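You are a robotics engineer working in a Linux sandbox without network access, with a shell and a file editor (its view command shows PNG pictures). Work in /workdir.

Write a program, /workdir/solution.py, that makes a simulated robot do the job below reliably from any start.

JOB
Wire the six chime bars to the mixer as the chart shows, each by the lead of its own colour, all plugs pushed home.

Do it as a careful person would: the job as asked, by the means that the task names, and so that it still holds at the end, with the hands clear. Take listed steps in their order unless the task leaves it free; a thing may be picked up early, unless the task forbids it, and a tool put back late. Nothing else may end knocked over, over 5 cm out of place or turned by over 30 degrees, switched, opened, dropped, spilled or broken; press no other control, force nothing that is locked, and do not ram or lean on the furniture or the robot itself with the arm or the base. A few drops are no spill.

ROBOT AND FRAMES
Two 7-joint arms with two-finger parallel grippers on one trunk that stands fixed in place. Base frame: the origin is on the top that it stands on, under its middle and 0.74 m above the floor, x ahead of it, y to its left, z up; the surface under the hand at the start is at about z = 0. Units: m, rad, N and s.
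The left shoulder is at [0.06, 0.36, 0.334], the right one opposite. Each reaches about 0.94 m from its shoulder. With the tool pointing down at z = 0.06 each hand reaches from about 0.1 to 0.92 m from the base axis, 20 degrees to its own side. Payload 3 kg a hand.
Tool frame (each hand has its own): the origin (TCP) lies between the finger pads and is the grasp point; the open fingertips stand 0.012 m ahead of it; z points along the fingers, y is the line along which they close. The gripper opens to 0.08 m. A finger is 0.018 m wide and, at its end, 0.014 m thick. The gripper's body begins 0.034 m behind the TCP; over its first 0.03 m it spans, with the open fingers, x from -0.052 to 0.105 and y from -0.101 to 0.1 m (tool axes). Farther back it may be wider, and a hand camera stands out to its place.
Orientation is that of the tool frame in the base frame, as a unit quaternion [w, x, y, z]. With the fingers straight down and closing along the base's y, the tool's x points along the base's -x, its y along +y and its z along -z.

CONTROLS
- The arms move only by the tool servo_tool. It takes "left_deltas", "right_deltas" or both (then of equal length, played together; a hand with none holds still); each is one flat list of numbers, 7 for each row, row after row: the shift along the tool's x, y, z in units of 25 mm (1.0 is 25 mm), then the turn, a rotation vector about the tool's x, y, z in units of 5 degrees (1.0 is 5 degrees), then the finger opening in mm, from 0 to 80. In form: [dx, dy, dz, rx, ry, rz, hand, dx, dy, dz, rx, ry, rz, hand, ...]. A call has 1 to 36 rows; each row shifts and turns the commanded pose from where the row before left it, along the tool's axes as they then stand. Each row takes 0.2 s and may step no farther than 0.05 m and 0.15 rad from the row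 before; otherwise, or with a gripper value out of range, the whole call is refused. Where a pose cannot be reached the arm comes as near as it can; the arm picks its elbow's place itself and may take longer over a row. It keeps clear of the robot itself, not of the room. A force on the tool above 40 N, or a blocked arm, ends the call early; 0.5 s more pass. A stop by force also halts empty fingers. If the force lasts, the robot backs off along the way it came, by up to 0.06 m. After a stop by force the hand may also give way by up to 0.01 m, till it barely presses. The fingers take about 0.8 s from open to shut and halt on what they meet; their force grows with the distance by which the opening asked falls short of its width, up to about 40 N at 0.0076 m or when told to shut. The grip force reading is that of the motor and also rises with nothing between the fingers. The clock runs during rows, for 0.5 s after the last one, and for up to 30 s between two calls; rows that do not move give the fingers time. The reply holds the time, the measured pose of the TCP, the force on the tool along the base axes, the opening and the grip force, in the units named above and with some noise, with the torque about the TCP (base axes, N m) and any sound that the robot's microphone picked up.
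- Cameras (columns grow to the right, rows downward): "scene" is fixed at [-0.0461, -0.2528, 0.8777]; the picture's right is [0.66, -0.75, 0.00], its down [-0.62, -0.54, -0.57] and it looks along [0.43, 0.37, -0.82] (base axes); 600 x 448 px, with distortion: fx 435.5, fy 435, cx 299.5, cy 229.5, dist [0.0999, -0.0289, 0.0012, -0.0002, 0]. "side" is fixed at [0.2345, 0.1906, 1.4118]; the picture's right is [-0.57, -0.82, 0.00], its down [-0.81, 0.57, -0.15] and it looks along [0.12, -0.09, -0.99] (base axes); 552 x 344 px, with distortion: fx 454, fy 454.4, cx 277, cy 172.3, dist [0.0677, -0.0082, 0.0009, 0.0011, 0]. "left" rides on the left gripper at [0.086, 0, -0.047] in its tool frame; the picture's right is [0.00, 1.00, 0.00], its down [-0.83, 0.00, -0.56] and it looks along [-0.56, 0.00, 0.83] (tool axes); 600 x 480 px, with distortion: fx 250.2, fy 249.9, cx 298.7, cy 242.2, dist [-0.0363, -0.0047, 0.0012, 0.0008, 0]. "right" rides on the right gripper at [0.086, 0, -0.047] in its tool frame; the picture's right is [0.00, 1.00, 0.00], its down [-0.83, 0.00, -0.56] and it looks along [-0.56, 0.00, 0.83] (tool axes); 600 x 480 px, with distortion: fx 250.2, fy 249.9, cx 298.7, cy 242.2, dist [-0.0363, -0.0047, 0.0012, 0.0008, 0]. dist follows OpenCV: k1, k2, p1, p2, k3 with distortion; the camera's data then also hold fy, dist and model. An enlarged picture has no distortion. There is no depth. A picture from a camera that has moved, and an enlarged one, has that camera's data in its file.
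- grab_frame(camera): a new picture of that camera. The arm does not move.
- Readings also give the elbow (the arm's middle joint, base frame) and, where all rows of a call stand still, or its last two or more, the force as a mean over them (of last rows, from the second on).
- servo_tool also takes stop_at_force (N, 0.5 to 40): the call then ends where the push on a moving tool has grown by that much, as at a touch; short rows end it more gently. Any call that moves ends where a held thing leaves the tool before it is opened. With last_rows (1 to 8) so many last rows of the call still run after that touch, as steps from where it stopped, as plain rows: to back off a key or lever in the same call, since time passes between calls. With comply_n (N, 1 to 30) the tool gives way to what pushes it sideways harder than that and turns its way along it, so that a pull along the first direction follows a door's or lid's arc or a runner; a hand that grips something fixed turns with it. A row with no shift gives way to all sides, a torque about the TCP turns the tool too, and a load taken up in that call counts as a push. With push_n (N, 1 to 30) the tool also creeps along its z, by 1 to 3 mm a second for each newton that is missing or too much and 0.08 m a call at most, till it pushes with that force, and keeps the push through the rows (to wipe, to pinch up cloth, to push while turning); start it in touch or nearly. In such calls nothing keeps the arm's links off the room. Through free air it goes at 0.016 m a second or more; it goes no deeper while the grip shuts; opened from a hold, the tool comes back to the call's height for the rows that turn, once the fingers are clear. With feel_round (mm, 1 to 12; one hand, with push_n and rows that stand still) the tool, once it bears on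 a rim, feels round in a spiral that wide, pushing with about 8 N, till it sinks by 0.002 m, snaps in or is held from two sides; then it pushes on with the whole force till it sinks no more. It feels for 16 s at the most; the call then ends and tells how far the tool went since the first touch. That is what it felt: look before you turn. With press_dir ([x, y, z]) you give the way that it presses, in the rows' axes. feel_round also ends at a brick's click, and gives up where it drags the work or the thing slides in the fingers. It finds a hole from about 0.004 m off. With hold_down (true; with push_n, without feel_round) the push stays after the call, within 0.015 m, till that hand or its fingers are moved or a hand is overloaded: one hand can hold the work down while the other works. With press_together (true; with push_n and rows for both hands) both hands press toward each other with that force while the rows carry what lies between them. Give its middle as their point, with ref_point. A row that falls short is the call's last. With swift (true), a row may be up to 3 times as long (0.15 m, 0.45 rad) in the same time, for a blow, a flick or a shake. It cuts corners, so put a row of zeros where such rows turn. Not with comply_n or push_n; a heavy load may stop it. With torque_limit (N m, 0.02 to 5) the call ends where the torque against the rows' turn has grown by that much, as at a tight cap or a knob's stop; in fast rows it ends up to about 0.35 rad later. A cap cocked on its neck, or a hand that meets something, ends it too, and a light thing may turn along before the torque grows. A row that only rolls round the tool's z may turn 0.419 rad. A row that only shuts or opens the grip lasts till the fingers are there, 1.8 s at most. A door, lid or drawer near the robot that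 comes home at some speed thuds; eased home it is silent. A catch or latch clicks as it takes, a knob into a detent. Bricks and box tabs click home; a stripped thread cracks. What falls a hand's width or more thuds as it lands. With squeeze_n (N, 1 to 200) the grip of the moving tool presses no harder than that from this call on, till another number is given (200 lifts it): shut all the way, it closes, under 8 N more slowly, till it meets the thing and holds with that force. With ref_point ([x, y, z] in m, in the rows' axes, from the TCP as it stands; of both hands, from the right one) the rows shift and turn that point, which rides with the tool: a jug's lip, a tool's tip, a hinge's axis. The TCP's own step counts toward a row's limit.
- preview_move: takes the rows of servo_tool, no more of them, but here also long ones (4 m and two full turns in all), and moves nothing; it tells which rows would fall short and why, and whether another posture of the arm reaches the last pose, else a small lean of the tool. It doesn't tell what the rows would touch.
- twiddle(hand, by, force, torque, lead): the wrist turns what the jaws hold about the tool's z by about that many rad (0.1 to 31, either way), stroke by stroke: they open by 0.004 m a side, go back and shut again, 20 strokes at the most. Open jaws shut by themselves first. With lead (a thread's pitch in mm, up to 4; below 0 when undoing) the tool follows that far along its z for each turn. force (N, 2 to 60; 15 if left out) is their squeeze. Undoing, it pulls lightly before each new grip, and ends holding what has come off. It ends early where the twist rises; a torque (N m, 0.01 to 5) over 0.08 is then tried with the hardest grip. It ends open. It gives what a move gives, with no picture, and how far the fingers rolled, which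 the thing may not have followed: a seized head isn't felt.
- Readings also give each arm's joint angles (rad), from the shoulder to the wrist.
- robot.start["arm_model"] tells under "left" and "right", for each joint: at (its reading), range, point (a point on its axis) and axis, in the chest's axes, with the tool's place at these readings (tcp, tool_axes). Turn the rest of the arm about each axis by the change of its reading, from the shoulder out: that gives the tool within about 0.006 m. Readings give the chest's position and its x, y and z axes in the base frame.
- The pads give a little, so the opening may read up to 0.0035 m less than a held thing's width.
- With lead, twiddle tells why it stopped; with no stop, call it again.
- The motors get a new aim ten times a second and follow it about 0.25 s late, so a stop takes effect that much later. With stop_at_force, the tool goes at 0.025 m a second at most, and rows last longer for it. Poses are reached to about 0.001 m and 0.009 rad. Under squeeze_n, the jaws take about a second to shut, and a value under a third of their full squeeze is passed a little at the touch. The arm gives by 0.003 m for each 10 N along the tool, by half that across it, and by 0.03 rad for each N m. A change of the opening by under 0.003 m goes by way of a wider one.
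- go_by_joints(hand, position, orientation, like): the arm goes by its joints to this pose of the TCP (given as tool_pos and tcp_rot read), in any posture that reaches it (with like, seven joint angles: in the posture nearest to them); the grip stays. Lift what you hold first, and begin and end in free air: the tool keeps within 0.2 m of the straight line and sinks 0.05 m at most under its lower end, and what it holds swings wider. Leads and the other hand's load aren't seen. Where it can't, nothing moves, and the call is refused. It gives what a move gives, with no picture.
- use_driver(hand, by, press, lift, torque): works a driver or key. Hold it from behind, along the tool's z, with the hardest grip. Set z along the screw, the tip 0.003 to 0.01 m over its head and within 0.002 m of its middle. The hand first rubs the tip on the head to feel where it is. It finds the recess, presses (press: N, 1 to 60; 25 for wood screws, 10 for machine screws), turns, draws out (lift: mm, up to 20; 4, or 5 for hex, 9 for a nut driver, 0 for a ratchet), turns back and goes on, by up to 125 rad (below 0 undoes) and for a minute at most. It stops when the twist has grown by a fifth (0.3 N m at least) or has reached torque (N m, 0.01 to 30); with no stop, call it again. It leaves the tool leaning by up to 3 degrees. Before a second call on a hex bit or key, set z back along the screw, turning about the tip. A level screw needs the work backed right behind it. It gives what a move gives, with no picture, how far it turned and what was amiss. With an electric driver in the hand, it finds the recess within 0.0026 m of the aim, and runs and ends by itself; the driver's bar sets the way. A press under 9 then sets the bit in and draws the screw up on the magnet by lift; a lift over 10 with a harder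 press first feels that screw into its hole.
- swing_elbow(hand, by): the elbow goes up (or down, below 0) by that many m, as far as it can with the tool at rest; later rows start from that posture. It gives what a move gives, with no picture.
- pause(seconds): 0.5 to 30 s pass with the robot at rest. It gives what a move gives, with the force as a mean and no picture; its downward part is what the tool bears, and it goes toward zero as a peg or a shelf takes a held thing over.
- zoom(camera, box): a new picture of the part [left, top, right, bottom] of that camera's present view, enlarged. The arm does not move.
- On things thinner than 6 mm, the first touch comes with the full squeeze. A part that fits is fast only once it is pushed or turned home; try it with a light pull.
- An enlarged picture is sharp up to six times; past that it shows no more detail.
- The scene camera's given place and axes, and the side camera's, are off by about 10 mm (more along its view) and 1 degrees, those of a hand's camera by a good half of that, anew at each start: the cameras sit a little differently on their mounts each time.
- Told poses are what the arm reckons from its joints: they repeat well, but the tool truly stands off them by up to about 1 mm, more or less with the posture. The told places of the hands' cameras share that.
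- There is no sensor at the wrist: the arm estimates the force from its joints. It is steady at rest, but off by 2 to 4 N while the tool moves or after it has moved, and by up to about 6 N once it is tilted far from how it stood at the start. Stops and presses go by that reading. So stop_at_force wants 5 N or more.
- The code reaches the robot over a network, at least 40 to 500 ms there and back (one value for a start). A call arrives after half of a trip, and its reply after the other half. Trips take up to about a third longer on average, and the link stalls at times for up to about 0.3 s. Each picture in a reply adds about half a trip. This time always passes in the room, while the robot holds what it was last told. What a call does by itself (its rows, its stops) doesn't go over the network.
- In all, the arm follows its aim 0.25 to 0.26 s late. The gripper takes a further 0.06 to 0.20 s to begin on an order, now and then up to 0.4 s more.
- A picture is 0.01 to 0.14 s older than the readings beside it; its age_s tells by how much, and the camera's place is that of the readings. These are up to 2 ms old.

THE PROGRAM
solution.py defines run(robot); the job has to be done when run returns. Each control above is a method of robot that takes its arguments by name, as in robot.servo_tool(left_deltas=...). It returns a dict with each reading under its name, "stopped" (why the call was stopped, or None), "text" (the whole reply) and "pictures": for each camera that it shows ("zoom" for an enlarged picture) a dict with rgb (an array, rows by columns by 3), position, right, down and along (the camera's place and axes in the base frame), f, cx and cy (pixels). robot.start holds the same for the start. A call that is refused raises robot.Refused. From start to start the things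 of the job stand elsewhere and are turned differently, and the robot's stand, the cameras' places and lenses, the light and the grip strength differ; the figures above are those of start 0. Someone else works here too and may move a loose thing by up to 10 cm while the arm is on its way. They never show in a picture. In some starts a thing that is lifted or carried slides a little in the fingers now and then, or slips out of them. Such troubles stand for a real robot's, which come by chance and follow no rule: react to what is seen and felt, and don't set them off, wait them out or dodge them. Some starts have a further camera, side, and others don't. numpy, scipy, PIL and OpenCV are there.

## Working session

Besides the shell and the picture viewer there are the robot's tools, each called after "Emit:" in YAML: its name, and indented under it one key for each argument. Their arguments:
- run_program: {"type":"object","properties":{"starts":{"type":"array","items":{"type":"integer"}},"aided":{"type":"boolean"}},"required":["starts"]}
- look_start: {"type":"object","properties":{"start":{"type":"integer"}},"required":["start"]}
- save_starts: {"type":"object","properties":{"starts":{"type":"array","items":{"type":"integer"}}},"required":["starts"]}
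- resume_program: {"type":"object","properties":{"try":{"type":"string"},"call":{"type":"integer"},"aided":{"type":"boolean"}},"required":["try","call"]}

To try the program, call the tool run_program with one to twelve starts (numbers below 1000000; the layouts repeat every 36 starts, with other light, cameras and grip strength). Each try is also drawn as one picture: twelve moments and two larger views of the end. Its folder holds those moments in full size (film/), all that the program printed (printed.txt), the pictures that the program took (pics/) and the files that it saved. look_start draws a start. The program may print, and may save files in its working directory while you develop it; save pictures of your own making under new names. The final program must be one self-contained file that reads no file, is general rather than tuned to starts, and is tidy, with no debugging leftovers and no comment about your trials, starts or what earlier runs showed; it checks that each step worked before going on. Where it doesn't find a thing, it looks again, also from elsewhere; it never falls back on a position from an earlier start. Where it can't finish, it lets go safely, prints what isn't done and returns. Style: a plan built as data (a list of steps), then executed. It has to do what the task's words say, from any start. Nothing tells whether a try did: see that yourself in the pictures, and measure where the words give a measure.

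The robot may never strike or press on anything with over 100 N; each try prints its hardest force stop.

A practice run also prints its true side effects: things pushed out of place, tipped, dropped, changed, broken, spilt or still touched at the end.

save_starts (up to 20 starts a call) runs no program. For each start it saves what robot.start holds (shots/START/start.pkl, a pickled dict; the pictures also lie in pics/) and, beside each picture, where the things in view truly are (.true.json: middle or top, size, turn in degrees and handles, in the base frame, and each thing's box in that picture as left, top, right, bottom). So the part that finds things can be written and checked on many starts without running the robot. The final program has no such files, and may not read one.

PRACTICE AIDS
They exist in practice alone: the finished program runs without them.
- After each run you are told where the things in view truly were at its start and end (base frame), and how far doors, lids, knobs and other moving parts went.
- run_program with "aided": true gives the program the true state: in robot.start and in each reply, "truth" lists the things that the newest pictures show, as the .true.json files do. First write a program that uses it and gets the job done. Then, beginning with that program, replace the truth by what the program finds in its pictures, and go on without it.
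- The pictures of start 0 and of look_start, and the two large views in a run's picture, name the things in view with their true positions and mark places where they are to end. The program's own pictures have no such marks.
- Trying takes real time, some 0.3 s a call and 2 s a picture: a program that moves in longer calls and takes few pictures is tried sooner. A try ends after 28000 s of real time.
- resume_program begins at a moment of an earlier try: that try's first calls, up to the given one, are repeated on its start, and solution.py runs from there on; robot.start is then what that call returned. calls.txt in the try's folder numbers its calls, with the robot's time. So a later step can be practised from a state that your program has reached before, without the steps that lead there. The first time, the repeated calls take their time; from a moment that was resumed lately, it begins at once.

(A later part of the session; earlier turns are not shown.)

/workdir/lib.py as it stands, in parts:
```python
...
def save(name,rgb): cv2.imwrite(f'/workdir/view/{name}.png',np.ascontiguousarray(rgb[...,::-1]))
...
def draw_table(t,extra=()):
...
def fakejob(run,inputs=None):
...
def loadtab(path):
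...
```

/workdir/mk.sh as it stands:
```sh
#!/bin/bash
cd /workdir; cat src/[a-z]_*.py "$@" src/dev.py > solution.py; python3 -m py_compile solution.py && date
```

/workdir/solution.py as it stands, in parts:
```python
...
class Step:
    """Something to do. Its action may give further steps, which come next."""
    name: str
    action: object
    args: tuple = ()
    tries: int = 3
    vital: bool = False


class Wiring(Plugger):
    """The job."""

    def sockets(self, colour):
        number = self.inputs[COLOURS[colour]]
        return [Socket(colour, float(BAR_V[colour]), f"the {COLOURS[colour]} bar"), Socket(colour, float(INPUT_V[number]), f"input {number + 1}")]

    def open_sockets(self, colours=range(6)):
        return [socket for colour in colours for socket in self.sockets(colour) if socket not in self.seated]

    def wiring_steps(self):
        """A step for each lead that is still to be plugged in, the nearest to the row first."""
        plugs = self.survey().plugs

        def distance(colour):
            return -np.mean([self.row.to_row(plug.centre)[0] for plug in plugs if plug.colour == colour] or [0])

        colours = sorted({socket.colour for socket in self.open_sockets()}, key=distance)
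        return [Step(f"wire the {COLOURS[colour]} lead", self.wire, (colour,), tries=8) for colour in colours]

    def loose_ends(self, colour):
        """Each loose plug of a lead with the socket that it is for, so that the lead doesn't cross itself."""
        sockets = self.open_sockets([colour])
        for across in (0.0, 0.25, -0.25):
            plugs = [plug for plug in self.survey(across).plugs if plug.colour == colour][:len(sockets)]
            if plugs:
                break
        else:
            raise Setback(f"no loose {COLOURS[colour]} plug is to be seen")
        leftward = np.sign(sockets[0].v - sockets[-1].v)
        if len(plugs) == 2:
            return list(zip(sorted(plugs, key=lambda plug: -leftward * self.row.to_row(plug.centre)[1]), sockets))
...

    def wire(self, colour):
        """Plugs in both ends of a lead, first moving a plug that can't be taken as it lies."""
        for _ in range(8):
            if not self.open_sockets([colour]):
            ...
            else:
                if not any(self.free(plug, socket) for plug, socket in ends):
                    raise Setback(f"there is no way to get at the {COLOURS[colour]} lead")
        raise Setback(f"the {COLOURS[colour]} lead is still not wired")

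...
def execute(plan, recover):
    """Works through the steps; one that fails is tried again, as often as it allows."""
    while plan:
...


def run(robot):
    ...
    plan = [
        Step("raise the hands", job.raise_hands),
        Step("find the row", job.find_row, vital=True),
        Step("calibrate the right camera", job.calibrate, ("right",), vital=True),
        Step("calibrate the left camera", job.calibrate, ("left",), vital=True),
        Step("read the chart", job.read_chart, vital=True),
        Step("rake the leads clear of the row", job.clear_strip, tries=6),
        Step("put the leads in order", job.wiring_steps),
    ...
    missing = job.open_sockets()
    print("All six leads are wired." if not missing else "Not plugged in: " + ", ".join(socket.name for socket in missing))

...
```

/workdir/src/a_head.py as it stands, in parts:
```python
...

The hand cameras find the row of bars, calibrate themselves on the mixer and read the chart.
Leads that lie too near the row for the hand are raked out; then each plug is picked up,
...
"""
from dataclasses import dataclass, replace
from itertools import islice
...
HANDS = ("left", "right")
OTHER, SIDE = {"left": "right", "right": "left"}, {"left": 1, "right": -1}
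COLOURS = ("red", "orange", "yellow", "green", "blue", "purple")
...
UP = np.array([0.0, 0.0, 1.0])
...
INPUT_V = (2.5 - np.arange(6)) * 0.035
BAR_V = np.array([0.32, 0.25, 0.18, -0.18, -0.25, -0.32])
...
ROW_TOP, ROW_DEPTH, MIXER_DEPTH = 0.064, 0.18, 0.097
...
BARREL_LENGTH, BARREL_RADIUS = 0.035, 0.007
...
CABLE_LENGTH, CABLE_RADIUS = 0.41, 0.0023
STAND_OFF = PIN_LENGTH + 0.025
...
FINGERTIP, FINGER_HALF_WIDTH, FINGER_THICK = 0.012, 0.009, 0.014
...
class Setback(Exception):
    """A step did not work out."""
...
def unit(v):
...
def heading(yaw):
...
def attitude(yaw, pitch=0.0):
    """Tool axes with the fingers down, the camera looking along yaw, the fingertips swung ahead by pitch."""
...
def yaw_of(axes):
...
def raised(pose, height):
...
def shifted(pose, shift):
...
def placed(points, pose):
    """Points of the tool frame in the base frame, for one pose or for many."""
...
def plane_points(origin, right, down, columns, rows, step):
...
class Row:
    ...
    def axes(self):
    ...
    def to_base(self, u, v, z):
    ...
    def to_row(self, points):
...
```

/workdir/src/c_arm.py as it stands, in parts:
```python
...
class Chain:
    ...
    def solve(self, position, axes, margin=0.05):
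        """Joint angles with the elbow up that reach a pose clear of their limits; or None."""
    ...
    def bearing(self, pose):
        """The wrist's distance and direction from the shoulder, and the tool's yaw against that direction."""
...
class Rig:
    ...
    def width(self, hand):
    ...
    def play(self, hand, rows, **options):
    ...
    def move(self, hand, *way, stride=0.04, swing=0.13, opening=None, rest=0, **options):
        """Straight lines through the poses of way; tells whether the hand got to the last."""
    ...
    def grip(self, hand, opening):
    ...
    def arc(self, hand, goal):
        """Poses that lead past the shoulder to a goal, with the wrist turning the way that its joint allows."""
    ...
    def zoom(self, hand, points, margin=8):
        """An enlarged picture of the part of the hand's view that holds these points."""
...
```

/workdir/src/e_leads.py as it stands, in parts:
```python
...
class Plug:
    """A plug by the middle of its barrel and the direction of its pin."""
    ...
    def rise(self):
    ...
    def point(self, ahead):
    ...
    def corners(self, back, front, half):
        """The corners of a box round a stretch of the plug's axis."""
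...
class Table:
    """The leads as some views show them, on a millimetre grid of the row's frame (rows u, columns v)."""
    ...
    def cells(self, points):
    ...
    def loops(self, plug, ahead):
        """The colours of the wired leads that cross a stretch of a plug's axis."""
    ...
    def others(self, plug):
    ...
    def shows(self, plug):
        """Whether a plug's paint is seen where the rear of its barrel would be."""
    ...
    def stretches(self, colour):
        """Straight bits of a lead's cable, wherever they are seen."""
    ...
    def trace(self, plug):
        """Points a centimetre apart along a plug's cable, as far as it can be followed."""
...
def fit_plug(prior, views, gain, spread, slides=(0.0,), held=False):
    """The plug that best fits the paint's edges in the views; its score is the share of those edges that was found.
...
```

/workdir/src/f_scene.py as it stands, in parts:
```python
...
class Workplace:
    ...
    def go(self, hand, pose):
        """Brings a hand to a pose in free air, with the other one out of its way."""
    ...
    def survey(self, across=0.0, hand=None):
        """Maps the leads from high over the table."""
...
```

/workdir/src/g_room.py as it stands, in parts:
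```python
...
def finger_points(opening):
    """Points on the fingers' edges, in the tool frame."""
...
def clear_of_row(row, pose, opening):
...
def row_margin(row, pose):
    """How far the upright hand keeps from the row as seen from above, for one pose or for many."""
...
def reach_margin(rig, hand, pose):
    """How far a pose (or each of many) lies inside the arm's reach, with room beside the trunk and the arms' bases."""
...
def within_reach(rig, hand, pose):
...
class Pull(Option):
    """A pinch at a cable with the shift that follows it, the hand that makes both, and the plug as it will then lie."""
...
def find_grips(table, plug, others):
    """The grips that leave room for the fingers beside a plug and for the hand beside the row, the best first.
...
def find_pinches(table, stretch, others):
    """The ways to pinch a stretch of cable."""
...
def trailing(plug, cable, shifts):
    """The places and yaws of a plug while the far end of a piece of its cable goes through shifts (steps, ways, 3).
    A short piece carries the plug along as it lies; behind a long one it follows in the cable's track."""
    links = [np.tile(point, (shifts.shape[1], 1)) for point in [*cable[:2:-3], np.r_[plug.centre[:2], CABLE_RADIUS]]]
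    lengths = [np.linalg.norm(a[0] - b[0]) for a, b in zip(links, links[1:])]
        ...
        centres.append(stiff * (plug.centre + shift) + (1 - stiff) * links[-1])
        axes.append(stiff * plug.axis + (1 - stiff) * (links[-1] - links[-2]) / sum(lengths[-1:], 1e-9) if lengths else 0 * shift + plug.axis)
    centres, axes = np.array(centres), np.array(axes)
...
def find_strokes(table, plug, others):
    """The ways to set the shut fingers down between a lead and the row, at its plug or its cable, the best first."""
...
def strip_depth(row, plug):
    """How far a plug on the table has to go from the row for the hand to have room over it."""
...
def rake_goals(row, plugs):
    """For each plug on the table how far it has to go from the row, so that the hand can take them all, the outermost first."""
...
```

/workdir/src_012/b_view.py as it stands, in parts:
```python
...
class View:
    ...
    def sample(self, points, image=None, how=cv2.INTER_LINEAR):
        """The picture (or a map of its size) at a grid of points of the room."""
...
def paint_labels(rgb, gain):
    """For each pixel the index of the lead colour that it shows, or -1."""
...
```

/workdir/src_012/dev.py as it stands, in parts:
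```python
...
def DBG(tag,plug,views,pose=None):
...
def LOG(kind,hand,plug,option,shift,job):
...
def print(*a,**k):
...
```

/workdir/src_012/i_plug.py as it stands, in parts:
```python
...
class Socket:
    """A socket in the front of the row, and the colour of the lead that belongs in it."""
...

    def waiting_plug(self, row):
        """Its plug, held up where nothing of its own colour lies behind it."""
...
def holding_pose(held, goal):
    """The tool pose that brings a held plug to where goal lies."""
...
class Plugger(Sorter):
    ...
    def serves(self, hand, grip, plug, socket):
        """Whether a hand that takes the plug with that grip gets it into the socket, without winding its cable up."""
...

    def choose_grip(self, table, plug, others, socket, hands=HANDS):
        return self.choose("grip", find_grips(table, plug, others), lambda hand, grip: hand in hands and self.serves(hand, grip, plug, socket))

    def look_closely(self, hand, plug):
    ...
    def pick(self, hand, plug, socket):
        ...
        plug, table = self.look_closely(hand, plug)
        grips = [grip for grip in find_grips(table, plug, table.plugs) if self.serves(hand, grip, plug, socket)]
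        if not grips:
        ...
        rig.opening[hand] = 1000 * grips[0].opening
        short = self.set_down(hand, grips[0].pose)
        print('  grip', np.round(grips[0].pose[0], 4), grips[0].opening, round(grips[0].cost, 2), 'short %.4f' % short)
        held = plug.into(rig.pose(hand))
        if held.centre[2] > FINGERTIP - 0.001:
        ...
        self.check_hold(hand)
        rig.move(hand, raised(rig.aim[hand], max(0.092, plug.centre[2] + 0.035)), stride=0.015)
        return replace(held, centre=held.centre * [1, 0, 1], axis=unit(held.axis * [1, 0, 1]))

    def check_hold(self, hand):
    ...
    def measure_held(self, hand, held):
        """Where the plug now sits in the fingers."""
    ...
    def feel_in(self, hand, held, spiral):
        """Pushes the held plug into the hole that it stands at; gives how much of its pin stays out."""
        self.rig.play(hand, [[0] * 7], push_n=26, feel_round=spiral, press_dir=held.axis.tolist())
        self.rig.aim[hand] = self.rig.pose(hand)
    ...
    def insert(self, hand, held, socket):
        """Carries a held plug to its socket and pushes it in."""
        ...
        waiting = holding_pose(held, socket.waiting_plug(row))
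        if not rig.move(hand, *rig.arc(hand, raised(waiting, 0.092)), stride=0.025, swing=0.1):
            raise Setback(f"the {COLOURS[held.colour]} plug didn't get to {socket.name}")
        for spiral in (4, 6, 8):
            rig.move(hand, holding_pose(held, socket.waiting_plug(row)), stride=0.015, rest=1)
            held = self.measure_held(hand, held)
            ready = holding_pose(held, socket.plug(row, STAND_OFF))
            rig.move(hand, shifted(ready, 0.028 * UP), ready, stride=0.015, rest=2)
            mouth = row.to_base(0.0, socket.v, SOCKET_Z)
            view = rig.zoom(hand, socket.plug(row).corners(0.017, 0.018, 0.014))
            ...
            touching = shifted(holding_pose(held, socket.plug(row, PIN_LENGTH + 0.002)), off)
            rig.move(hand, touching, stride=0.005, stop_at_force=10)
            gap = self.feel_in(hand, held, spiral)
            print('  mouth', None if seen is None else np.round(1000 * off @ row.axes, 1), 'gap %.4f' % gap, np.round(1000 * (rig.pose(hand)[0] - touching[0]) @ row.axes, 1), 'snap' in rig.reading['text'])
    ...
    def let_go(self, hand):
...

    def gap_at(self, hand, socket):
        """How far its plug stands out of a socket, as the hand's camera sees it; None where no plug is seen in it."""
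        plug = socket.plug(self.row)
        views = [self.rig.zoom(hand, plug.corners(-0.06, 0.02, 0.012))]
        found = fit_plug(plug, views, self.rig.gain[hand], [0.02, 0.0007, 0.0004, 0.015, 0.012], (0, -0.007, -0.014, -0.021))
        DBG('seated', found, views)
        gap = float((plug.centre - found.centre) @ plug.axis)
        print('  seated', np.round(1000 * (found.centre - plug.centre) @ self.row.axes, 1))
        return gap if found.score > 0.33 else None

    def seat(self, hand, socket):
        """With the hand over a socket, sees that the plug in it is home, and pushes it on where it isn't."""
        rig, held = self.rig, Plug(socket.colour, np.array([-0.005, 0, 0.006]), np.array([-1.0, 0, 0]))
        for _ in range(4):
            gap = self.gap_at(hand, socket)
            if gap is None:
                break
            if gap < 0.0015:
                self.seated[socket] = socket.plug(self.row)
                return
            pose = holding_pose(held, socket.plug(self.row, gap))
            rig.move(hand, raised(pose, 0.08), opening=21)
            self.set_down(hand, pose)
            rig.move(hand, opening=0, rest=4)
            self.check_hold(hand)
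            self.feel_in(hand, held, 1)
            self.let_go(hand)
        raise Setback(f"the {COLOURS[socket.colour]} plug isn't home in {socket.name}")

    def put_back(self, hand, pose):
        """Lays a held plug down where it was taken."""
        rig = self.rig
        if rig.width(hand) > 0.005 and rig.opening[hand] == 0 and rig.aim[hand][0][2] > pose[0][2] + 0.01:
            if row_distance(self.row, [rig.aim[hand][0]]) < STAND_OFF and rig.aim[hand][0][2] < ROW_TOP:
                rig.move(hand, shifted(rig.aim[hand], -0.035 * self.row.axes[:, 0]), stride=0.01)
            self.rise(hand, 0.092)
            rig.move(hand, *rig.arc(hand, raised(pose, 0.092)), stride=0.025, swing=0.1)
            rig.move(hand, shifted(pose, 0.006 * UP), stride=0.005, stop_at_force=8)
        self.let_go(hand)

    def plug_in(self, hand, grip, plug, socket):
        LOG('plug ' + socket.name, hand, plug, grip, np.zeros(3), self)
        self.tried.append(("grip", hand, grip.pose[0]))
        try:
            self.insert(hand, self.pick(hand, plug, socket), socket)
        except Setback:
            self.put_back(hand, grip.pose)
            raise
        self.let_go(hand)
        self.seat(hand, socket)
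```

```bash
cd /workdir; python3 - <<'E'
def sub(f,a,b):
    s=open('src/'+f).read(); assert s.count(a)==1,(f,a,s.count(a)); open('src/'+f,'w').write(s.replace(a,b))
sub('g_room.py',"for point in [*cable[:2:-3], np.r_[","for point in [cable[-1], *cable[-4:1:-3], np.r_[")
sub('g_room.py',"(links[-1] - links[-2]) / sum(lengths[-1:], 1e-9) if lengths else 0 * shift + plug.axis)","(links[-1] - links[-2]) / lengths[-1])")
E
cat > src/h_sort.py <<'E'


# ---------------------------------------------------------------- bringing plugs within reach

class Sorter(Workplace):
    """Rakes and drags leads to where their plugs can be taken."""

    def __init__(self, robot):
        super().__init__(robot)
        self.tried = []

    def choose(self, kind, options, suits):
        """The best (hand, option) that suits; what was tried before at the same spot counts against it."""
        ranked = []
        for option in options:
            for hand in [option.hand] if isinstance(option, Pull) else HANDS:
                radius, _, twist = self.rig.chain[hand].bearing(option.pose)
                repeats = sum(1.5 + 1.5 * (h == hand) for k, h, at in self.tried if k == kind and np.linalg.norm(at - option.pose[0]) < 0.012)
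                strain = 12 * max(0, 0.3 - radius, radius - 0.74) + max(0, SIDE[hand] * twist - 2.0)
                ranked.append((option.cost + repeats + strain + 0.4 * (hand != self.hand), hand, option))
        for cost, hand, option in sorted(ranked, key=lambda entry: entry[0]):
            if cost < 9 and within_reach(self.rig, hand, option.pose) and suits(hand, option):
                return hand, option
        return None

    def set_down(self, hand, pose, beyond=0):
        """Lowers the fingertips to a pose near the table, or so many millimetres beyond it, or till they meet something."""
        rig = self.rig
        if not rig.move(hand, shifted(pose, 0.024 * UP), stride=0.025, rest=1):
            raise Setback(f"the {hand} hand didn't get down to the table")
        way = [shifted(pose, 0.001 * height * UP) for height in (6, 4, 2.5, *np.arange(1, -beyond - 0.5, -1))]
        if not rig.move(hand, *way, stride=0.005, stop_at_force=8) and np.linalg.norm((rig.pose(hand)[0] - pose[0])[:2]) > 0.004:
            raise Setback(f"the {hand} hand was held off its place")

    def touch_table(self, hand, pose):
        """Sets the fingertips down just over the table, or over what they meet."""
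        self.set_down(hand, pose, beyond=3)
        self.rig.move(hand, raised(pose, self.rig.pose(hand)[0][2] + 0.0009))

    def rake(self, plug, distance, by_cable=True):
        """Pushes a plug, or its cable, away from the row with the shut fingers; tells whether there was a way to."""
        rig, outward = self.rig, -self.row.axes[:, 0]
        reach = self.row.to_row(plug.centre)[0] - distance + BARREL_RADIUS

        def push(stroke):
            edge = self.row.to_row(placed(finger_points(0.0)[::4], stroke.pose))
            low = edge[:, 2].min() < 0.003
            return low, np.clip(edge[:, 0].min() - reach, 0.012, 0.055 if low else 0.15) * outward

        def suits(hand, stroke):
            low, shift = push(stroke)
            end = shifted(stroke.pose, shift)
            return (by_cable or not low) and within_reach(rig, hand, end) and all(
                rig.chain[hand].solve(*pose) is not None for pose in (stroke.pose, end, raised(stroke.pose, 0.14)))

        choice = self.choose("rake", find_strokes(self.table, plug, self.table.others(plug)), suits)
        if choice is None:
            return False
        hand, stroke = choice
        self.tried.append(("rake", hand, stroke.pose[0]))
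        low, shift = push(stroke)
        LOG('rake', hand, plug, stroke, shift, self)
        self.go(hand, raised(stroke.pose, 0.14))
        rig.opening[hand] = 0
        rig.move(hand, raised(stroke.pose, 0.07), rest=2)
        (self.touch_table if low else self.set_down)(hand, stroke.pose)
        rig.move(hand, shifted(rig.aim[hand], shift), stride=0.006, stop_at_force=15)
        rig.move(hand, shifted(rig.aim[hand], 0.004 * (UP - outward)), raised(rig.aim[hand], 0.14))
        return True

    def clear_strip(self):
        """Rakes the leads out of the strip before the row in which the hand has no room, keeping them apart."""
        made_way = []
        for _ in range(36):
            for plug, need in rake_goals(self.row, self.survey().plugs):
                if strip_depth(self.row, plug) > 0.001:
                    if self.rake(plug, need):
                        break
                elif need > 0.012 and made_way.count(plug.colour) < 3 and self.rake(plug, need, by_cable=False):
                    made_way.append(plug.colour)
                    break
            else:
                return

    def pull_margin(self, hand, pinch, shifts):
        """For each of shifts (steps, ways, 3), the least room that the hand has on its way there from a pinch."""
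        poses = pinch.pose[0] + shifts, pinch.pose[1]
        return np.minimum.accumulate(np.minimum(reach_margin(self.rig, hand, poses), row_margin(self.row, poses) + 0.01))

    def find_pulls(self, plug, hands):
        """The ways to pinch a plug's cable and draw the plug to a roomy place, where one of hands can take it."""
        table, row = self.table, self.row
        lengths = np.arange(0.01, 0.25, 0.01)[:, None]
        shifts = lengths[..., None] * heading(np.arange(24) * np.pi / 12)
        free = Table.STEP * ndimage.distance_transform_edt((table.labels < 0) | (table.labels == plug.colour))
        anchors = [other.point(-0.027) for other in table.seated if other.colour == plug.colour]

        def hardship(centres, yaws):
            poses = centres + 0.007 * UP, attitude(yaws.ravel()).reshape(*yaws.shape, 3, 3)
            along = centres + np.multiply.outer(np.arange(-0.03, 0.061, 0.015), heading(yaws))
            margins = (np.max([reach_margin(self.rig, hand, poses) for hand in hands], axis=0) / 0.03,
                       row_margin(row, poses) / 0.025, (free[table.cells(along)].min(0) - 0.008) / 0.027,
                       (0.6 - np.abs(row.to_row(centres)[..., 1])) / 0.05)
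            return sum(np.maximum(1 - margin, 0) + np.minimum(1.5, -4 * np.minimum(margin, 0)) for margin in margins)

        cable, pulls = table.trace(plug), []
        for k in range(2, min(len(cable) - 2, 28)):
            pinches = find_pinches(table, Plug(plug.colour, cable[k], unit(cable[k - 2] - cable[k + 2])), table.others(plug))
            if not pinches:
                continue
            centres, yaws = trailing(plug, cable[:k + 1], shifts)
            costs = hardship(centres, yaws) + 6 * lengths + 0.07 * k + 9 * (np.linalg.norm(centres - plug.centre, axis=2) < 0.025)
            for anchor in anchors:
                slack = max(CABLE_LENGTH - 0.01 * k - 0.03, np.linalg.norm(cable[k] - anchor))
                costs += 99 * (np.linalg.norm(cable[k] + shifts - anchor, axis=2) > slack)
            for pinch in pinches:
                for hand in HANDS:
                    open_costs = np.where(self.pull_margin(hand, pinch, shifts) > 0.002, costs, 99)
                    best = np.unravel_index(open_costs.argmin(), costs.shape)
                    pulls.append(Pull(pinch.pose, pinch.opening, pinch.cost + open_costs[best], shifts[best], hand,
                                      Plug(plug.colour, centres[best], heading(yaws[best]))))
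        return pulls

    def find_tugs(self, colour):
        """The ways to draw a lead's cable toward the open table, for a plug that is hidden or stuck at its end."""
        table, tugs = self.table, []
        anchors = [other.point(-0.027) for other in table.seated if other.colour == colour] or [self.row.to_base(-0.2, 0, 0)]
        goal = self.row.to_base(-0.21, 0.5 * self.row.to_row(anchors[0])[1], CABLE_RADIUS)
        for stretch in table.stretches(colour):
            way = goal - stretch.centre
            shifts = np.outer(np.arange(0.01, np.clip(np.linalg.norm(way), 0.03, 0.13), 0.01), unit(way))[:, None]
            for pinch in find_pinches(table, stretch, table.plugs + table.seated):
                for hand in HANDS:
                    steps = np.sum(self.pull_margin(hand, pinch, shifts) > 0.002)
                    if steps >= 4:
                        cost = pinch.cost + 5 - 15 * np.linalg.norm(stretch.centre - anchors[0])
                        tugs.append(Pull(pinch.pose, pinch.opening, cost, shifts[steps - 1, 0], hand))
        return tugs

    def drag(self, colour, pulls, suits=lambda hand, pull: True):
        """Makes the best of some pulls at a cable that suits; tells whether there was one."""
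        rig, choice = self.rig, self.choose("drag", pulls, suits)
        if choice is None:
            return False
        hand, pull = choice
        self.tried.append(("drag", hand, pull.pose[0]))
        LOG('drag', hand, pull.plug or Plug(colour, pull.pose[0], UP), pull, pull.shift, self)
        self.go(hand, raised(pull.pose, 0.14))
        rig.opening[hand] = 1000 * pull.opening
        self.touch_table(hand, self.centre_on_cable(hand, pull.pose, colour))
        rig.move(hand, opening=0, rest=3)
        print('  pinch %.4f %.4f' % (rig.width(hand), rig.pose(hand)[0][2] - FINGERTIP))
        if not 0.0008 < rig.width(hand) < 0.006:
            raise Setback(f"the fingers didn't get the {COLOURS[colour]} cable")
        start = shifted(rig.aim[hand], 0.018 * UP)
        rig.move(hand, start, shifted(start, pull.shift), stride=0.01, stop_at_force=12)
        rig.move(hand, shifted(rig.aim[hand], -0.01 * UP), stride=0.005, stop_at_force=8)
        rig.move(hand, opening=14, rest=2)
        self.rise(hand)
        return True

    def centre_on_cable(self, hand, pose, colour):
        """The pose, moved sideways to where a close look shows the cable."""
        self.rig.move(hand, rest=2)
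        stretch = Plug(colour, np.r_[pose[0][:2], CABLE_RADIUS], heading(yaw_of(pose[1])))
        view = self.rig.zoom(hand, stretch.corners(-0.03, 0.03, 0.03))
        aside = np.cross(UP, stretch.axis)
        points = plane_points(stretch.centre, aside, stretch.axis, (-0.015, 0.015), (-0.008, 0.008), 0.0005)
        share = (view.sample(points, paint_labels(view.rgb, self.rig.gain[hand]), cv2.INTER_NEAREST) == colour).mean(0)
        share = ndimage.gaussian_filter1d(share, 3)
        if share.max() < 0.4:
            raise Setback(f"the {COLOURS[colour]} cable isn't where it was seen")
        return shifted(pose, (0.0005 * share.argmax() - 0.015) * aside)
E
python3 - <<'E'
s=open('/workdir/src/i_plug.py').read()
def sub(a,b):
    global s
    assert s.count(a)==1,(a,s.count(a)); s=s.replace(a,b)
sub('''    def choose_grip(self, table, plug, others, socket, hands=HANDS):
        return self.choose("grip", find_grips(table, plug, others), lambda hand, grip: hand in hands and self.serves(hand, grip, plug, socket))
''','''    def hands_for(self, socket):
        """The hands that reach a socket, the one at work first."""
        poses = [holding_pose(socket.gripped(), socket.plug(self.row, gap)) for gap in (0.0, STAND_OFF)]
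        hands = [hand for hand in (self.hand, OTHER[self.hand]) if all(within_reach(self.rig, hand, pose) for pose in poses)]
        return hands or [max(HANDS, key=lambda hand: reach_margin(self.rig, hand, poses[0]))]

    def choose_grip(self, plug, others, socket):
        return self.choose("grip", find_grips(self.table, plug, others), lambda hand, grip: self.serves(hand, grip, plug, socket))

    def carry(self, hand, *way):
        """Moves a held plug, and stops where its lead is held back."""
        if not self.rig.move(hand, *way, stride=0.02, swing=0.1, stop_at_force=12):
            self.check_hold(hand)
            raise Setback("the plug was held back on its way")
''')
sub('''    def waiting_plug(self, row):''','''    def gripped(self):
        """Its plug in the tool frame, with the usual grip."""
        return Plug(self.colour, np.array([-0.005, 0, 0.006]), np.array([-1.0, 0, 0]))

    def waiting_plug(self, row):''')
sub("find_grips(table, plug, table.plugs) if","find_grips(table, plug, table.others(plug)) if")
sub('''        short = self.set_down(hand, grips[0].pose)
        print('  grip', np.round(grips[0].pose[0], 4), grips[0].opening, round(grips[0].cost, 2), 'short %.4f' % short)
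''','''        self.set_down(hand, grips[0].pose)
        print('  grip', np.round(grips[0].pose[0], 4), grips[0].opening, round(grips[0].cost, 2), 'short %.4f' % (rig.pose(hand)[0][2] - grips[0].pose[0][2]))
''')
sub('''        rig.move(hand, raised(rig.aim[hand], max(0.092, plug.centre[2] + 0.035)), stride=0.015)
''','''        backed = shifted(rig.aim[hand], 0.003 * UP - 0.04 * heading(plug.yaw))
        if table.loops(plug, (0.012, 0.06)) and within_reach(rig, hand, backed) and clear_of_row(self.row, backed, 0.014):
            print('  backing out')
            self.carry(hand, shifted(rig.aim[hand], 0.003 * UP), backed)
        self.carry(hand, raised(rig.aim[hand], max(0.092, plug.centre[2] + 0.035)))
''')
sub('''        self.rig.play(hand, [[0] * 7], push_n=26, feel_round''','''        self.rig.play(hand, [[0] * 7], push_n=28, feel_round''')
sub('''        if not rig.move(hand, *rig.arc(hand, raised(waiting, 0.092)), stride=0.025, swing=0.1):
            raise Setback(f"the {COLOURS[held.colour]} plug didn't get to {socket.name}")
        for spiral in (4, 6, 8):
            rig.move(hand, holding_pose(held, socket.waiting_plug(row)), stride=0.015, rest=1)
            held = self.measure_held(hand, held)
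            ready = holding_pose(held, socket.plug(row, STAND_OFF))
            rig.move(hand, shifted(ready, 0.028 * UP), ready, stride=0.015, rest=2)
''','''        self.carry(hand, *rig.arc(hand, raised(waiting, 0.092)))
        for spiral in (4, 6, 8):
            self.carry(hand, holding_pose(held, socket.waiting_plug(row)))
            held = self.measure_held(hand, held)
            ready = holding_pose(held, socket.plug(row, STAND_OFF))
            self.carry(hand, shifted(ready, 0.028 * UP), ready)
''')
sub('''            rig.move(hand, touching, stride=0.005, stop_at_force=10)
''','''            if not rig.move(hand, touching, stride=0.005, stop_at_force=10) and np.linalg.norm(rig.pose(hand)[0] - touching[0]) > 0.012:
                raise Setback(f"the way to {socket.name} is blocked")
''')
a=s.index('    def gap_at('); b=s.index('    def put_back(')
s=s[:a]+'''    def gap_at(self, hand, socket):
        """How far its plug stands out of a socket, as the hand's camera sees it; None where no plug is seen in it."""
        rig, plug = self.rig, socket.plug(self.row)
        for shift in (0.0, 0.035, -0.02):
            if shift:
                rig.move(hand, shifted(rig.aim[hand], shift * UP + 0.6 * abs(shift) * plug.axis), rest=2)
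            views = [rig.zoom(hand, plug.corners(-0.06, 0.02, 0.012))]
            found = fit_plug(plug, views, rig.gain[hand], [0.02, 0.0007, 0.0004, 0.015, 0.012], (0, -0.007, -0.014, -0.021))
            DBG('seated', found, views)
            print('  seated', np.round(1000 * (found.centre - plug.centre) @ self.row.axes, 1))
            if found.score > 0.3:
                return float((plug.centre - found.centre) @ plug.axis)
        return None

    def seat(self, hand, socket):
        """With the hand over a socket, sees to it that a plug in it is home; tells whether there is one in it."""
        rig, held = self.rig, socket.gripped()
        self.seated.pop(socket, None)
        for allowed in (0.0003, 0.001, 0.001, 0.001, 0.0015):
            gap = self.gap_at(hand, socket)
            if gap is None:
                return False
            if gap < allowed:
                self.seated[socket] = socket.plug(self.row)
                return True
            pose = holding_pose(held, socket.plug(self.row, gap + 0.0015))
            rig.move(hand, raised(pose, 0.08), opening=21)
            self.set_down(hand, pose)
            rig.move(hand, opening=0, rest=4)
            self.check_hold(hand)
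            self.feel_in(hand, held, 1)
            self.let_go(hand)
        raise Setback(f"the {COLOURS[socket.colour]} plug won't go home in {socket.name}")

    def check(self, socket):
        """Goes over a socket and seats the plug in it; tells whether there is one."""
        hand, pose = self.hands_for(socket)[0], holding_pose(socket.gripped(), socket.plug(self.row))
        if hand != self.hand or np.linalg.norm(self.rig.aim[hand][0] - raised(pose, 0.11)[0]) > 0.15:
            self.go(hand, raised(pose, 0.14))
        self.rig.move(hand, *self.rig.arc(hand, raised(pose, 0.11)), opening=21, rest=2)
        return self.seat(hand, socket)

'''+s[b:]
sub('''            self.put_back(hand, grip.pose)
            raise
        self.let_go(hand)
        self.seat(hand, socket)
''','''            self.tried.append(("grip", hand, grip.pose[0]))
            self.put_back(hand, grip.pose)
            raise
        self.let_go(hand)
        if not self.seat(hand, socket):
            raise Setback(f"the {COLOURS[socket.colour]} plug didn't stay in {socket.name}")
''')
open('/workdir/src/i_plug.py','w').write(s)
E
cat > src/j_plan.py <<'E'


# ---------------------------------------------------------------- the plan

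@dataclass
class Step:
    """Something to do. Its action may give further steps, which come next."""
    name: str
    action: object
    args: tuple = ()
    tries: int = 3
    vital: bool = False


class Wiring(Plugger):
    """The job."""

    def sockets(self, colour):
        number = self.inputs[COLOURS[colour]]
        return [Socket(colour, float(BAR_V[colour]), f"the {COLOURS[colour]} bar"),
                Socket(colour, float(INPUT_V[number]), f"input {number + 1}")]

    def open_sockets(self, colours=range(6)):
        return [socket for colour in colours for socket in self.sockets(colour) if socket not in self.seated]

    def wiring_steps(self):
        """A step for each lead that is still to be plugged in, the nearest to the row first; then a check of every socket."""
        colours = {socket.colour for socket in self.open_sockets()}
        if not colours:
            return []
        plugs = self.survey().plugs

        def distance(colour):
            return -np.mean([self.row.to_row(plug.centre)[0] for plug in plugs if plug.colour == colour] or [0])

        sockets = sorted((socket for colour in range(6) for socket in self.sockets(colour)), key=lambda socket: socket.v)
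        return ([Step(f"wire the {COLOURS[colour]} lead", self.wire, (colour,), tries=6) for colour in sorted(colours, key=distance)]
                + [Step(f"check {socket.name}", self.inspect, (socket,)) for socket in sockets])

    def inspect(self, socket):
        if socket in self.seated and not self.check(socket):
            print(f"The plug has come out of {socket.name}.")

    def loose_ends(self, colour):
        """Each loose plug of a lead with the socket that it is for, so that the lead doesn't cross itself."""
        for across in (0.0, 0.25, -0.25):
            table = self.survey(across)
            if any([self.check(socket) for socket in self.open_sockets([colour]) if table.shows(socket.plug(self.row))]):
                table = self.survey(across)
            sockets = self.open_sockets([colour])
            plugs = [plug for plug in table.plugs if plug.colour == colour][:len(sockets)]
            if plugs or not sockets:
                break
        if not plugs:
            return []
        leftward = np.sign(sockets[0].v - sockets[-1].v)
        if len(plugs) == 2:
            return list(zip(sorted(plugs, key=lambda plug: -leftward * self.row.to_row(plug.centre)[1]), sockets))
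        return [(plugs[0], sockets[int(leftward * (plugs[0].axis @ self.row.axes[:, 1]) < 0)])]

    def wire(self, colour):
        """Plugs in both ends of a lead, first moving a plug that can't be taken as it lies."""
        for _ in range(7):
            ends = self.loose_ends(colour)
            if self.open_sockets([colour]) and not (self.plug_in_either(ends) or self.free(colour, ends)):
                raise Setback(f"there is no way to get at the {COLOURS[colour]} lead")
            if not self.open_sockets([colour]):
                return
        raise Setback(f"the {COLOURS[colour]} lead is still not wired")

    def plug_in_either(self, ends):
        """Plugs in the first of some loose ends that can be taken; tells whether one can."""
        for plug, socket in ends:
            choice = self.choose_grip(plug, self.table.others(plug), socket)
            if choice:
                self.plug_in(*choice, plug, socket)
                return True
        return False

    def free(self, colour, ends):
        """Moves a lead toward where a plug of it can be taken; tells whether there was a way to."""
        pulls, takeable = [], set()
        for plug, socket in ends:
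            for pull in sorted(self.find_pulls(plug, self.hands_for(socket)), key=lambda pull: pull.cost)[:40]:
                if pull.cost < 9:
                    pulls.append(replace(pull, cost=pull.cost + 2 * (self.choose_grip(pull.plug, self.table.others(plug), socket) is None)))
        depths = [(plug, strip_depth(self.row, plug)) for plug, _ in ends if plug.centre[2] < ROW_TOP]
        return (self.drag(colour, [pull for pull in pulls if pull.cost < 3])
                or any(self.rake(plug, depth + 0.008) for plug, depth in depths if depth > 0.001)
                or self.drag(colour, pulls)
                or self.drag(colour, self.find_tugs(colour))
                or any(self.rake(plug, 0.03) for plug, _ in depths if self.row.to_row(plug.centre)[0] > -0.18))

    def recover(self):
        """Lets go of whatever is held, and lifts the hand clear."""
        if self.hand and self.rig.aim[self.hand][0][2] < 0.2:
            self.let_go(self.hand)

    def report(self):
        if self.inputs is None:
            return "Nothing is wired."
        missing = self.open_sockets()
        return "Not plugged in: " + ", ".join(socket.name for socket in missing) + "." if missing else "All six leads are wired."


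def execute(plan, recover):
    """Works through the steps; one that fails is tried again, as often as it allows."""
    while plan:
        step = plan.pop(0)
        try:
            plan[:0] = step.action(*step.args) or []
        except Exception as trouble:
            print(f"{step.name}: {trouble}")
            if not isinstance(trouble, Setback): print('  ' + traceback.format_exc())
            with suppress(Setback):
                recover()
            if step.tries > 1:
                plan.insert(0, replace(step, tries=step.tries - 1))
            elif step.vital:
                return


def run(robot):
    job = Wiring(robot)
    plan = [
        Step("raise the hands", job.raise_hands),
        Step("find the row", job.find_row, vital=True),
        Step("calibrate the right camera", job.calibrate, ("right",), vital=True),
        Step("calibrate the left camera", job.calibrate, ("left",), vital=True),
        Step("read the chart", job.read_chart, vital=True),
        Step("rake the leads clear of the row", job.clear_strip, tries=6),
        Step("wire the leads", job.wiring_steps),
        Step("wire what is left", job.wiring_steps),
        Step("wire what is still left", job.wiring_steps),
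        Step("clear the left hand", job.park, ("left",)),
        Step("clear the right hand", job.park, ("right",)),
    ]
    execute(plan, job.recover)
    print(job.report())
E
sed -i 's/^from dataclasses import/from contextlib import suppress\nfrom dataclasses import/' src/a_head.py
sed -i 's/pulls, takeable = \[\], set()/pulls = []/' src/j_plan.py
cat >> lib.py <<'E'
def seat_for(job,t,wired,half=()):
    job.row=t.row; job.table=t; job.seated={s:s.plug(t.row) for c in wired for s in job.sockets(c)}
    for c,k in half: s=job.sockets(c)[k]; job.seated[s]=s.plug(t.row)
    t.seated=list(job.seated.values())
E
cat > /tmp/t.py <<'E'
from lib import *
import time
cases=[('012_start13',702,[0,2,3,4,5],[(1,0)],1,[1]),('012_start13',835,[0,2,3,4,5],[(1,0)],1,[1]),('012_start13',663,[0,2,3,4,5],[],1,[0,1]),('012_start13',500,[2,4],[],0,[0,1]),
('012_start13',460,[4],[(2,1)],2,[0]),('012_start13',395,[],[(4,0)],4,[1]),('012_start11',287,[2,4],[],0,[0,1]),('012_start11',302,[2,4],[],0,[0]),('012_start11',353,[2,4],[(0,1)],0,[0]),('012_start11',450,[2,4],[(0,1)],0,[0]),('012_start11',450,[2,4],[(0,1)],3,[0,1]),('012_start11',197,[],[(4,0)],4,[1])]
ims=[]
for run,n,wired,half,c,ks in cases:
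    job=fakejob(run); t=loadtab(f'runs/{run}/tab{n}.pkl'); seat_for(job,t,wired,half)
    socks=[job.sockets(c)[k] for k in ks]; plugs=[p for p in t.plugs if p.colour==c]
    plugs=sorted(plugs,key=lambda p:-np.sign(job.sockets(c)[0].v)*t.row.to_row(p.centre)[1])
    if len(socks)==1: plugs=plugs[:1]
    ends=list(zip(plugs,socks)); out=[]
    def drag(colour,pulls):
        ch=job.choose('drag',pulls,lambda *a:True)
        if ch: out.append(ch)
        return bool(ch)
    job.drag=drag; job.rake=lambda p,d:(print('  would rake',d),False)[1]
    t0=time.time(); g=[job.choose_grip(p,t.others(p),s) is not None for p,s in ends]; job.free(c,ends)
    ex=[]
    if out:
        h,p=out[0]; ex=[(p.pose[0],p.pose[0]+p.shift)]+([(p.plug.point(-0.017),p.plug.point(0.047))] if p.plug else [])
    print(run,n,g,out and (h,round(p.cost,2),p.plug is None),'%.1fs'%(time.time()-t0))
    im=draw_table(t,ex); ims.append(cv2.resize(im[:,200:-200],None,fx=0.6,fy=0.6,interpolation=cv2.INTER_AREA))
save('a',np.vstack([np.hstack(ims[i:i+3]) for i in range(0,12,3)]))
E
./py /tmp/t.py
```

```text
012_start13 702 [False] ('right', np.float64(1.46), False) 0.9s
012_start13 835 [False] ('right', np.float64(6.27), False) 0.5s
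012_start13 663 [False, False] ('right', np.float64(0.5), False) 1.0s
012_start13 500 [False, False] ('right', np.float64(1.44), False) 0.8s
012_start13 460 [False] ('right', np.float64(0.57), False) 0.2s
  would rake 0.042
012_start13 395 [False] ('right', np.float64(6.22), False) 0.1s
012_start11 287 [False, False] ('right', np.float64(3.62), False) 1.2s
012_start11 302 [False] ('right', np.float64(0.8), False) 0.6s
012_start11 353 [False] ('right', np.float64(1.06), False) 0.6s
012_start11 450 [] ('right', np.float64(1.45), True) 0.0s
012_start11 450 [False, False] ('left', np.float64(0.32), False) 1.5s
012_start11 197 [False] ('right', np.float64(2.15), False) 0.6s
```

View /workdir/view/a.png

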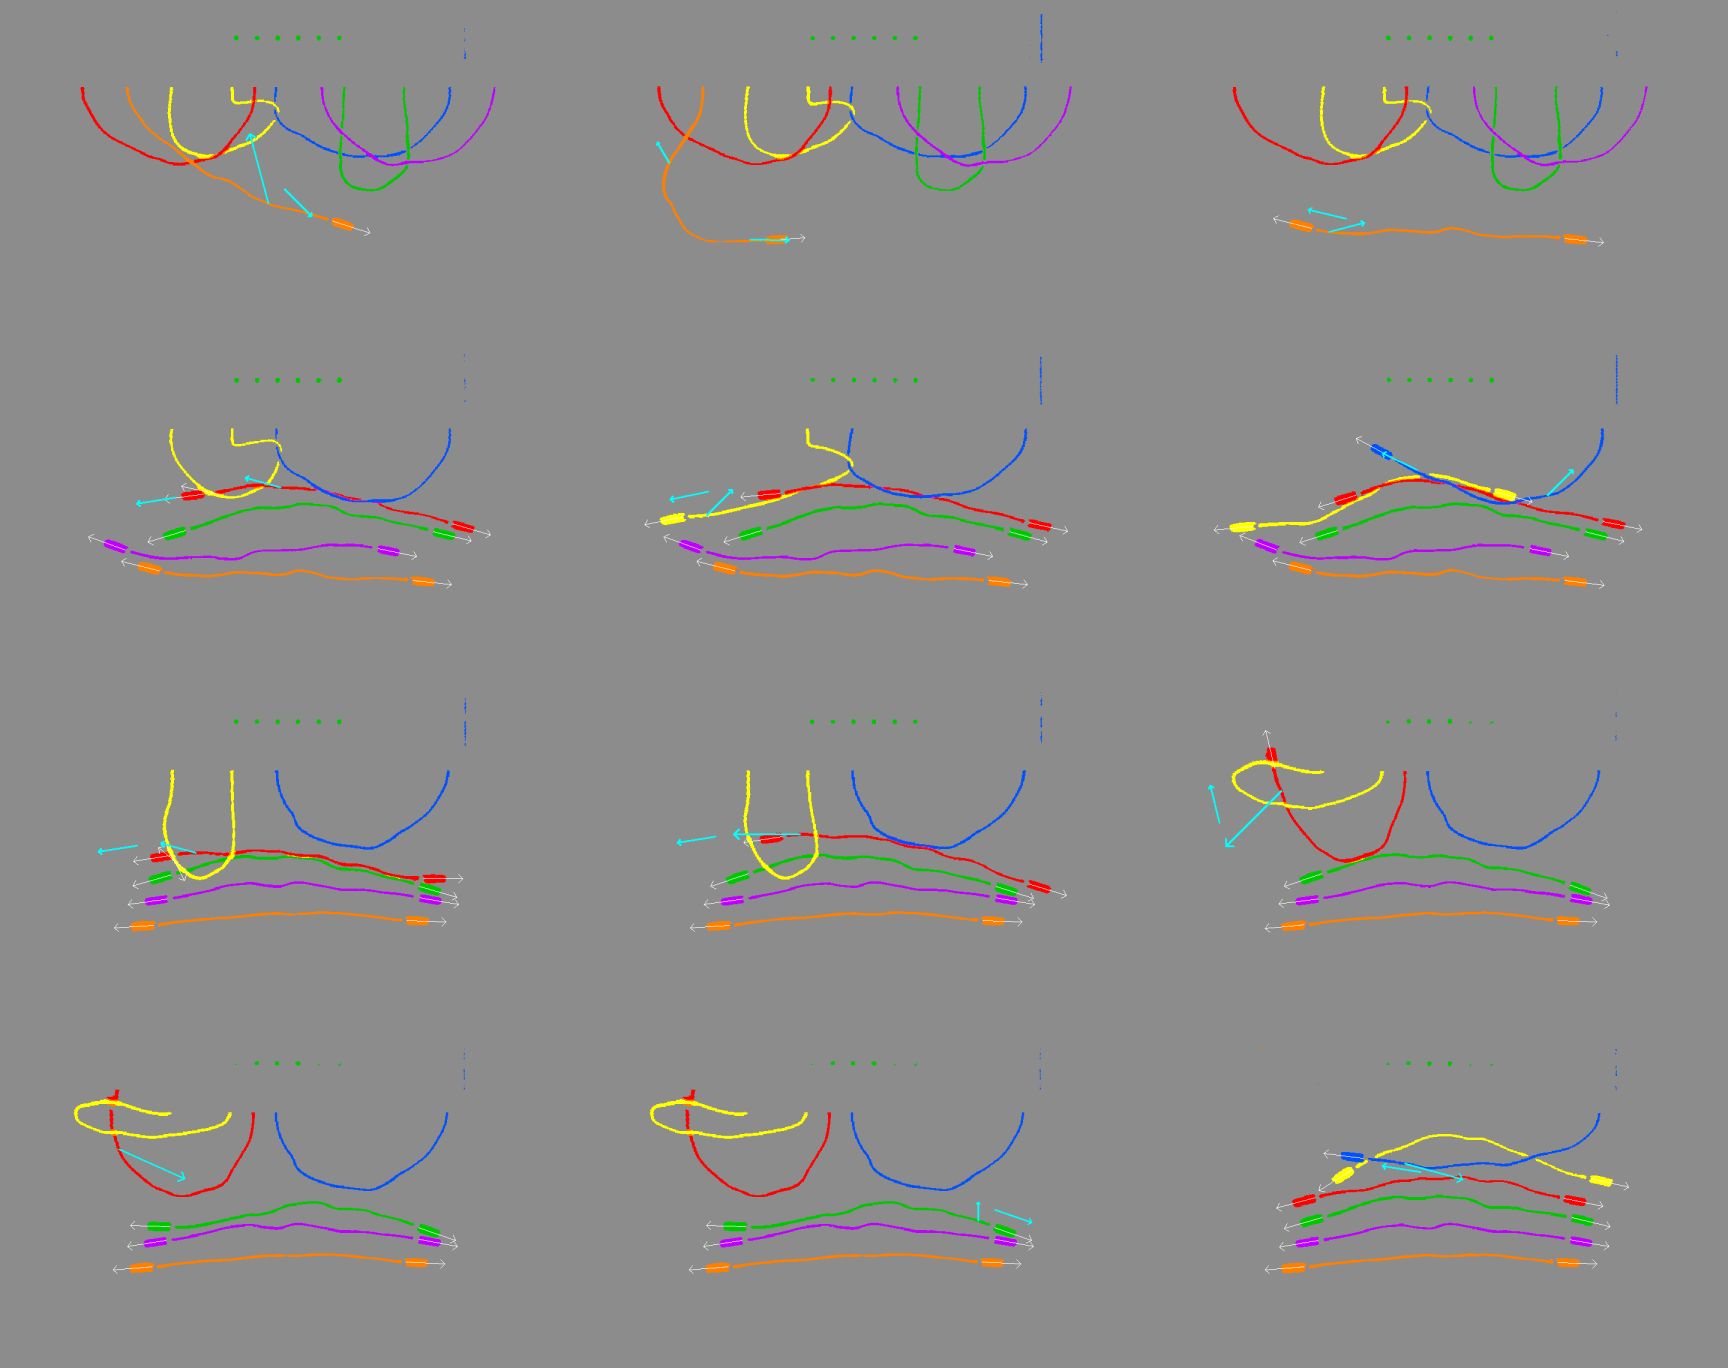

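```bash
cd /workdir; ./mk.sh
```

```text
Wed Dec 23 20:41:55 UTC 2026
```

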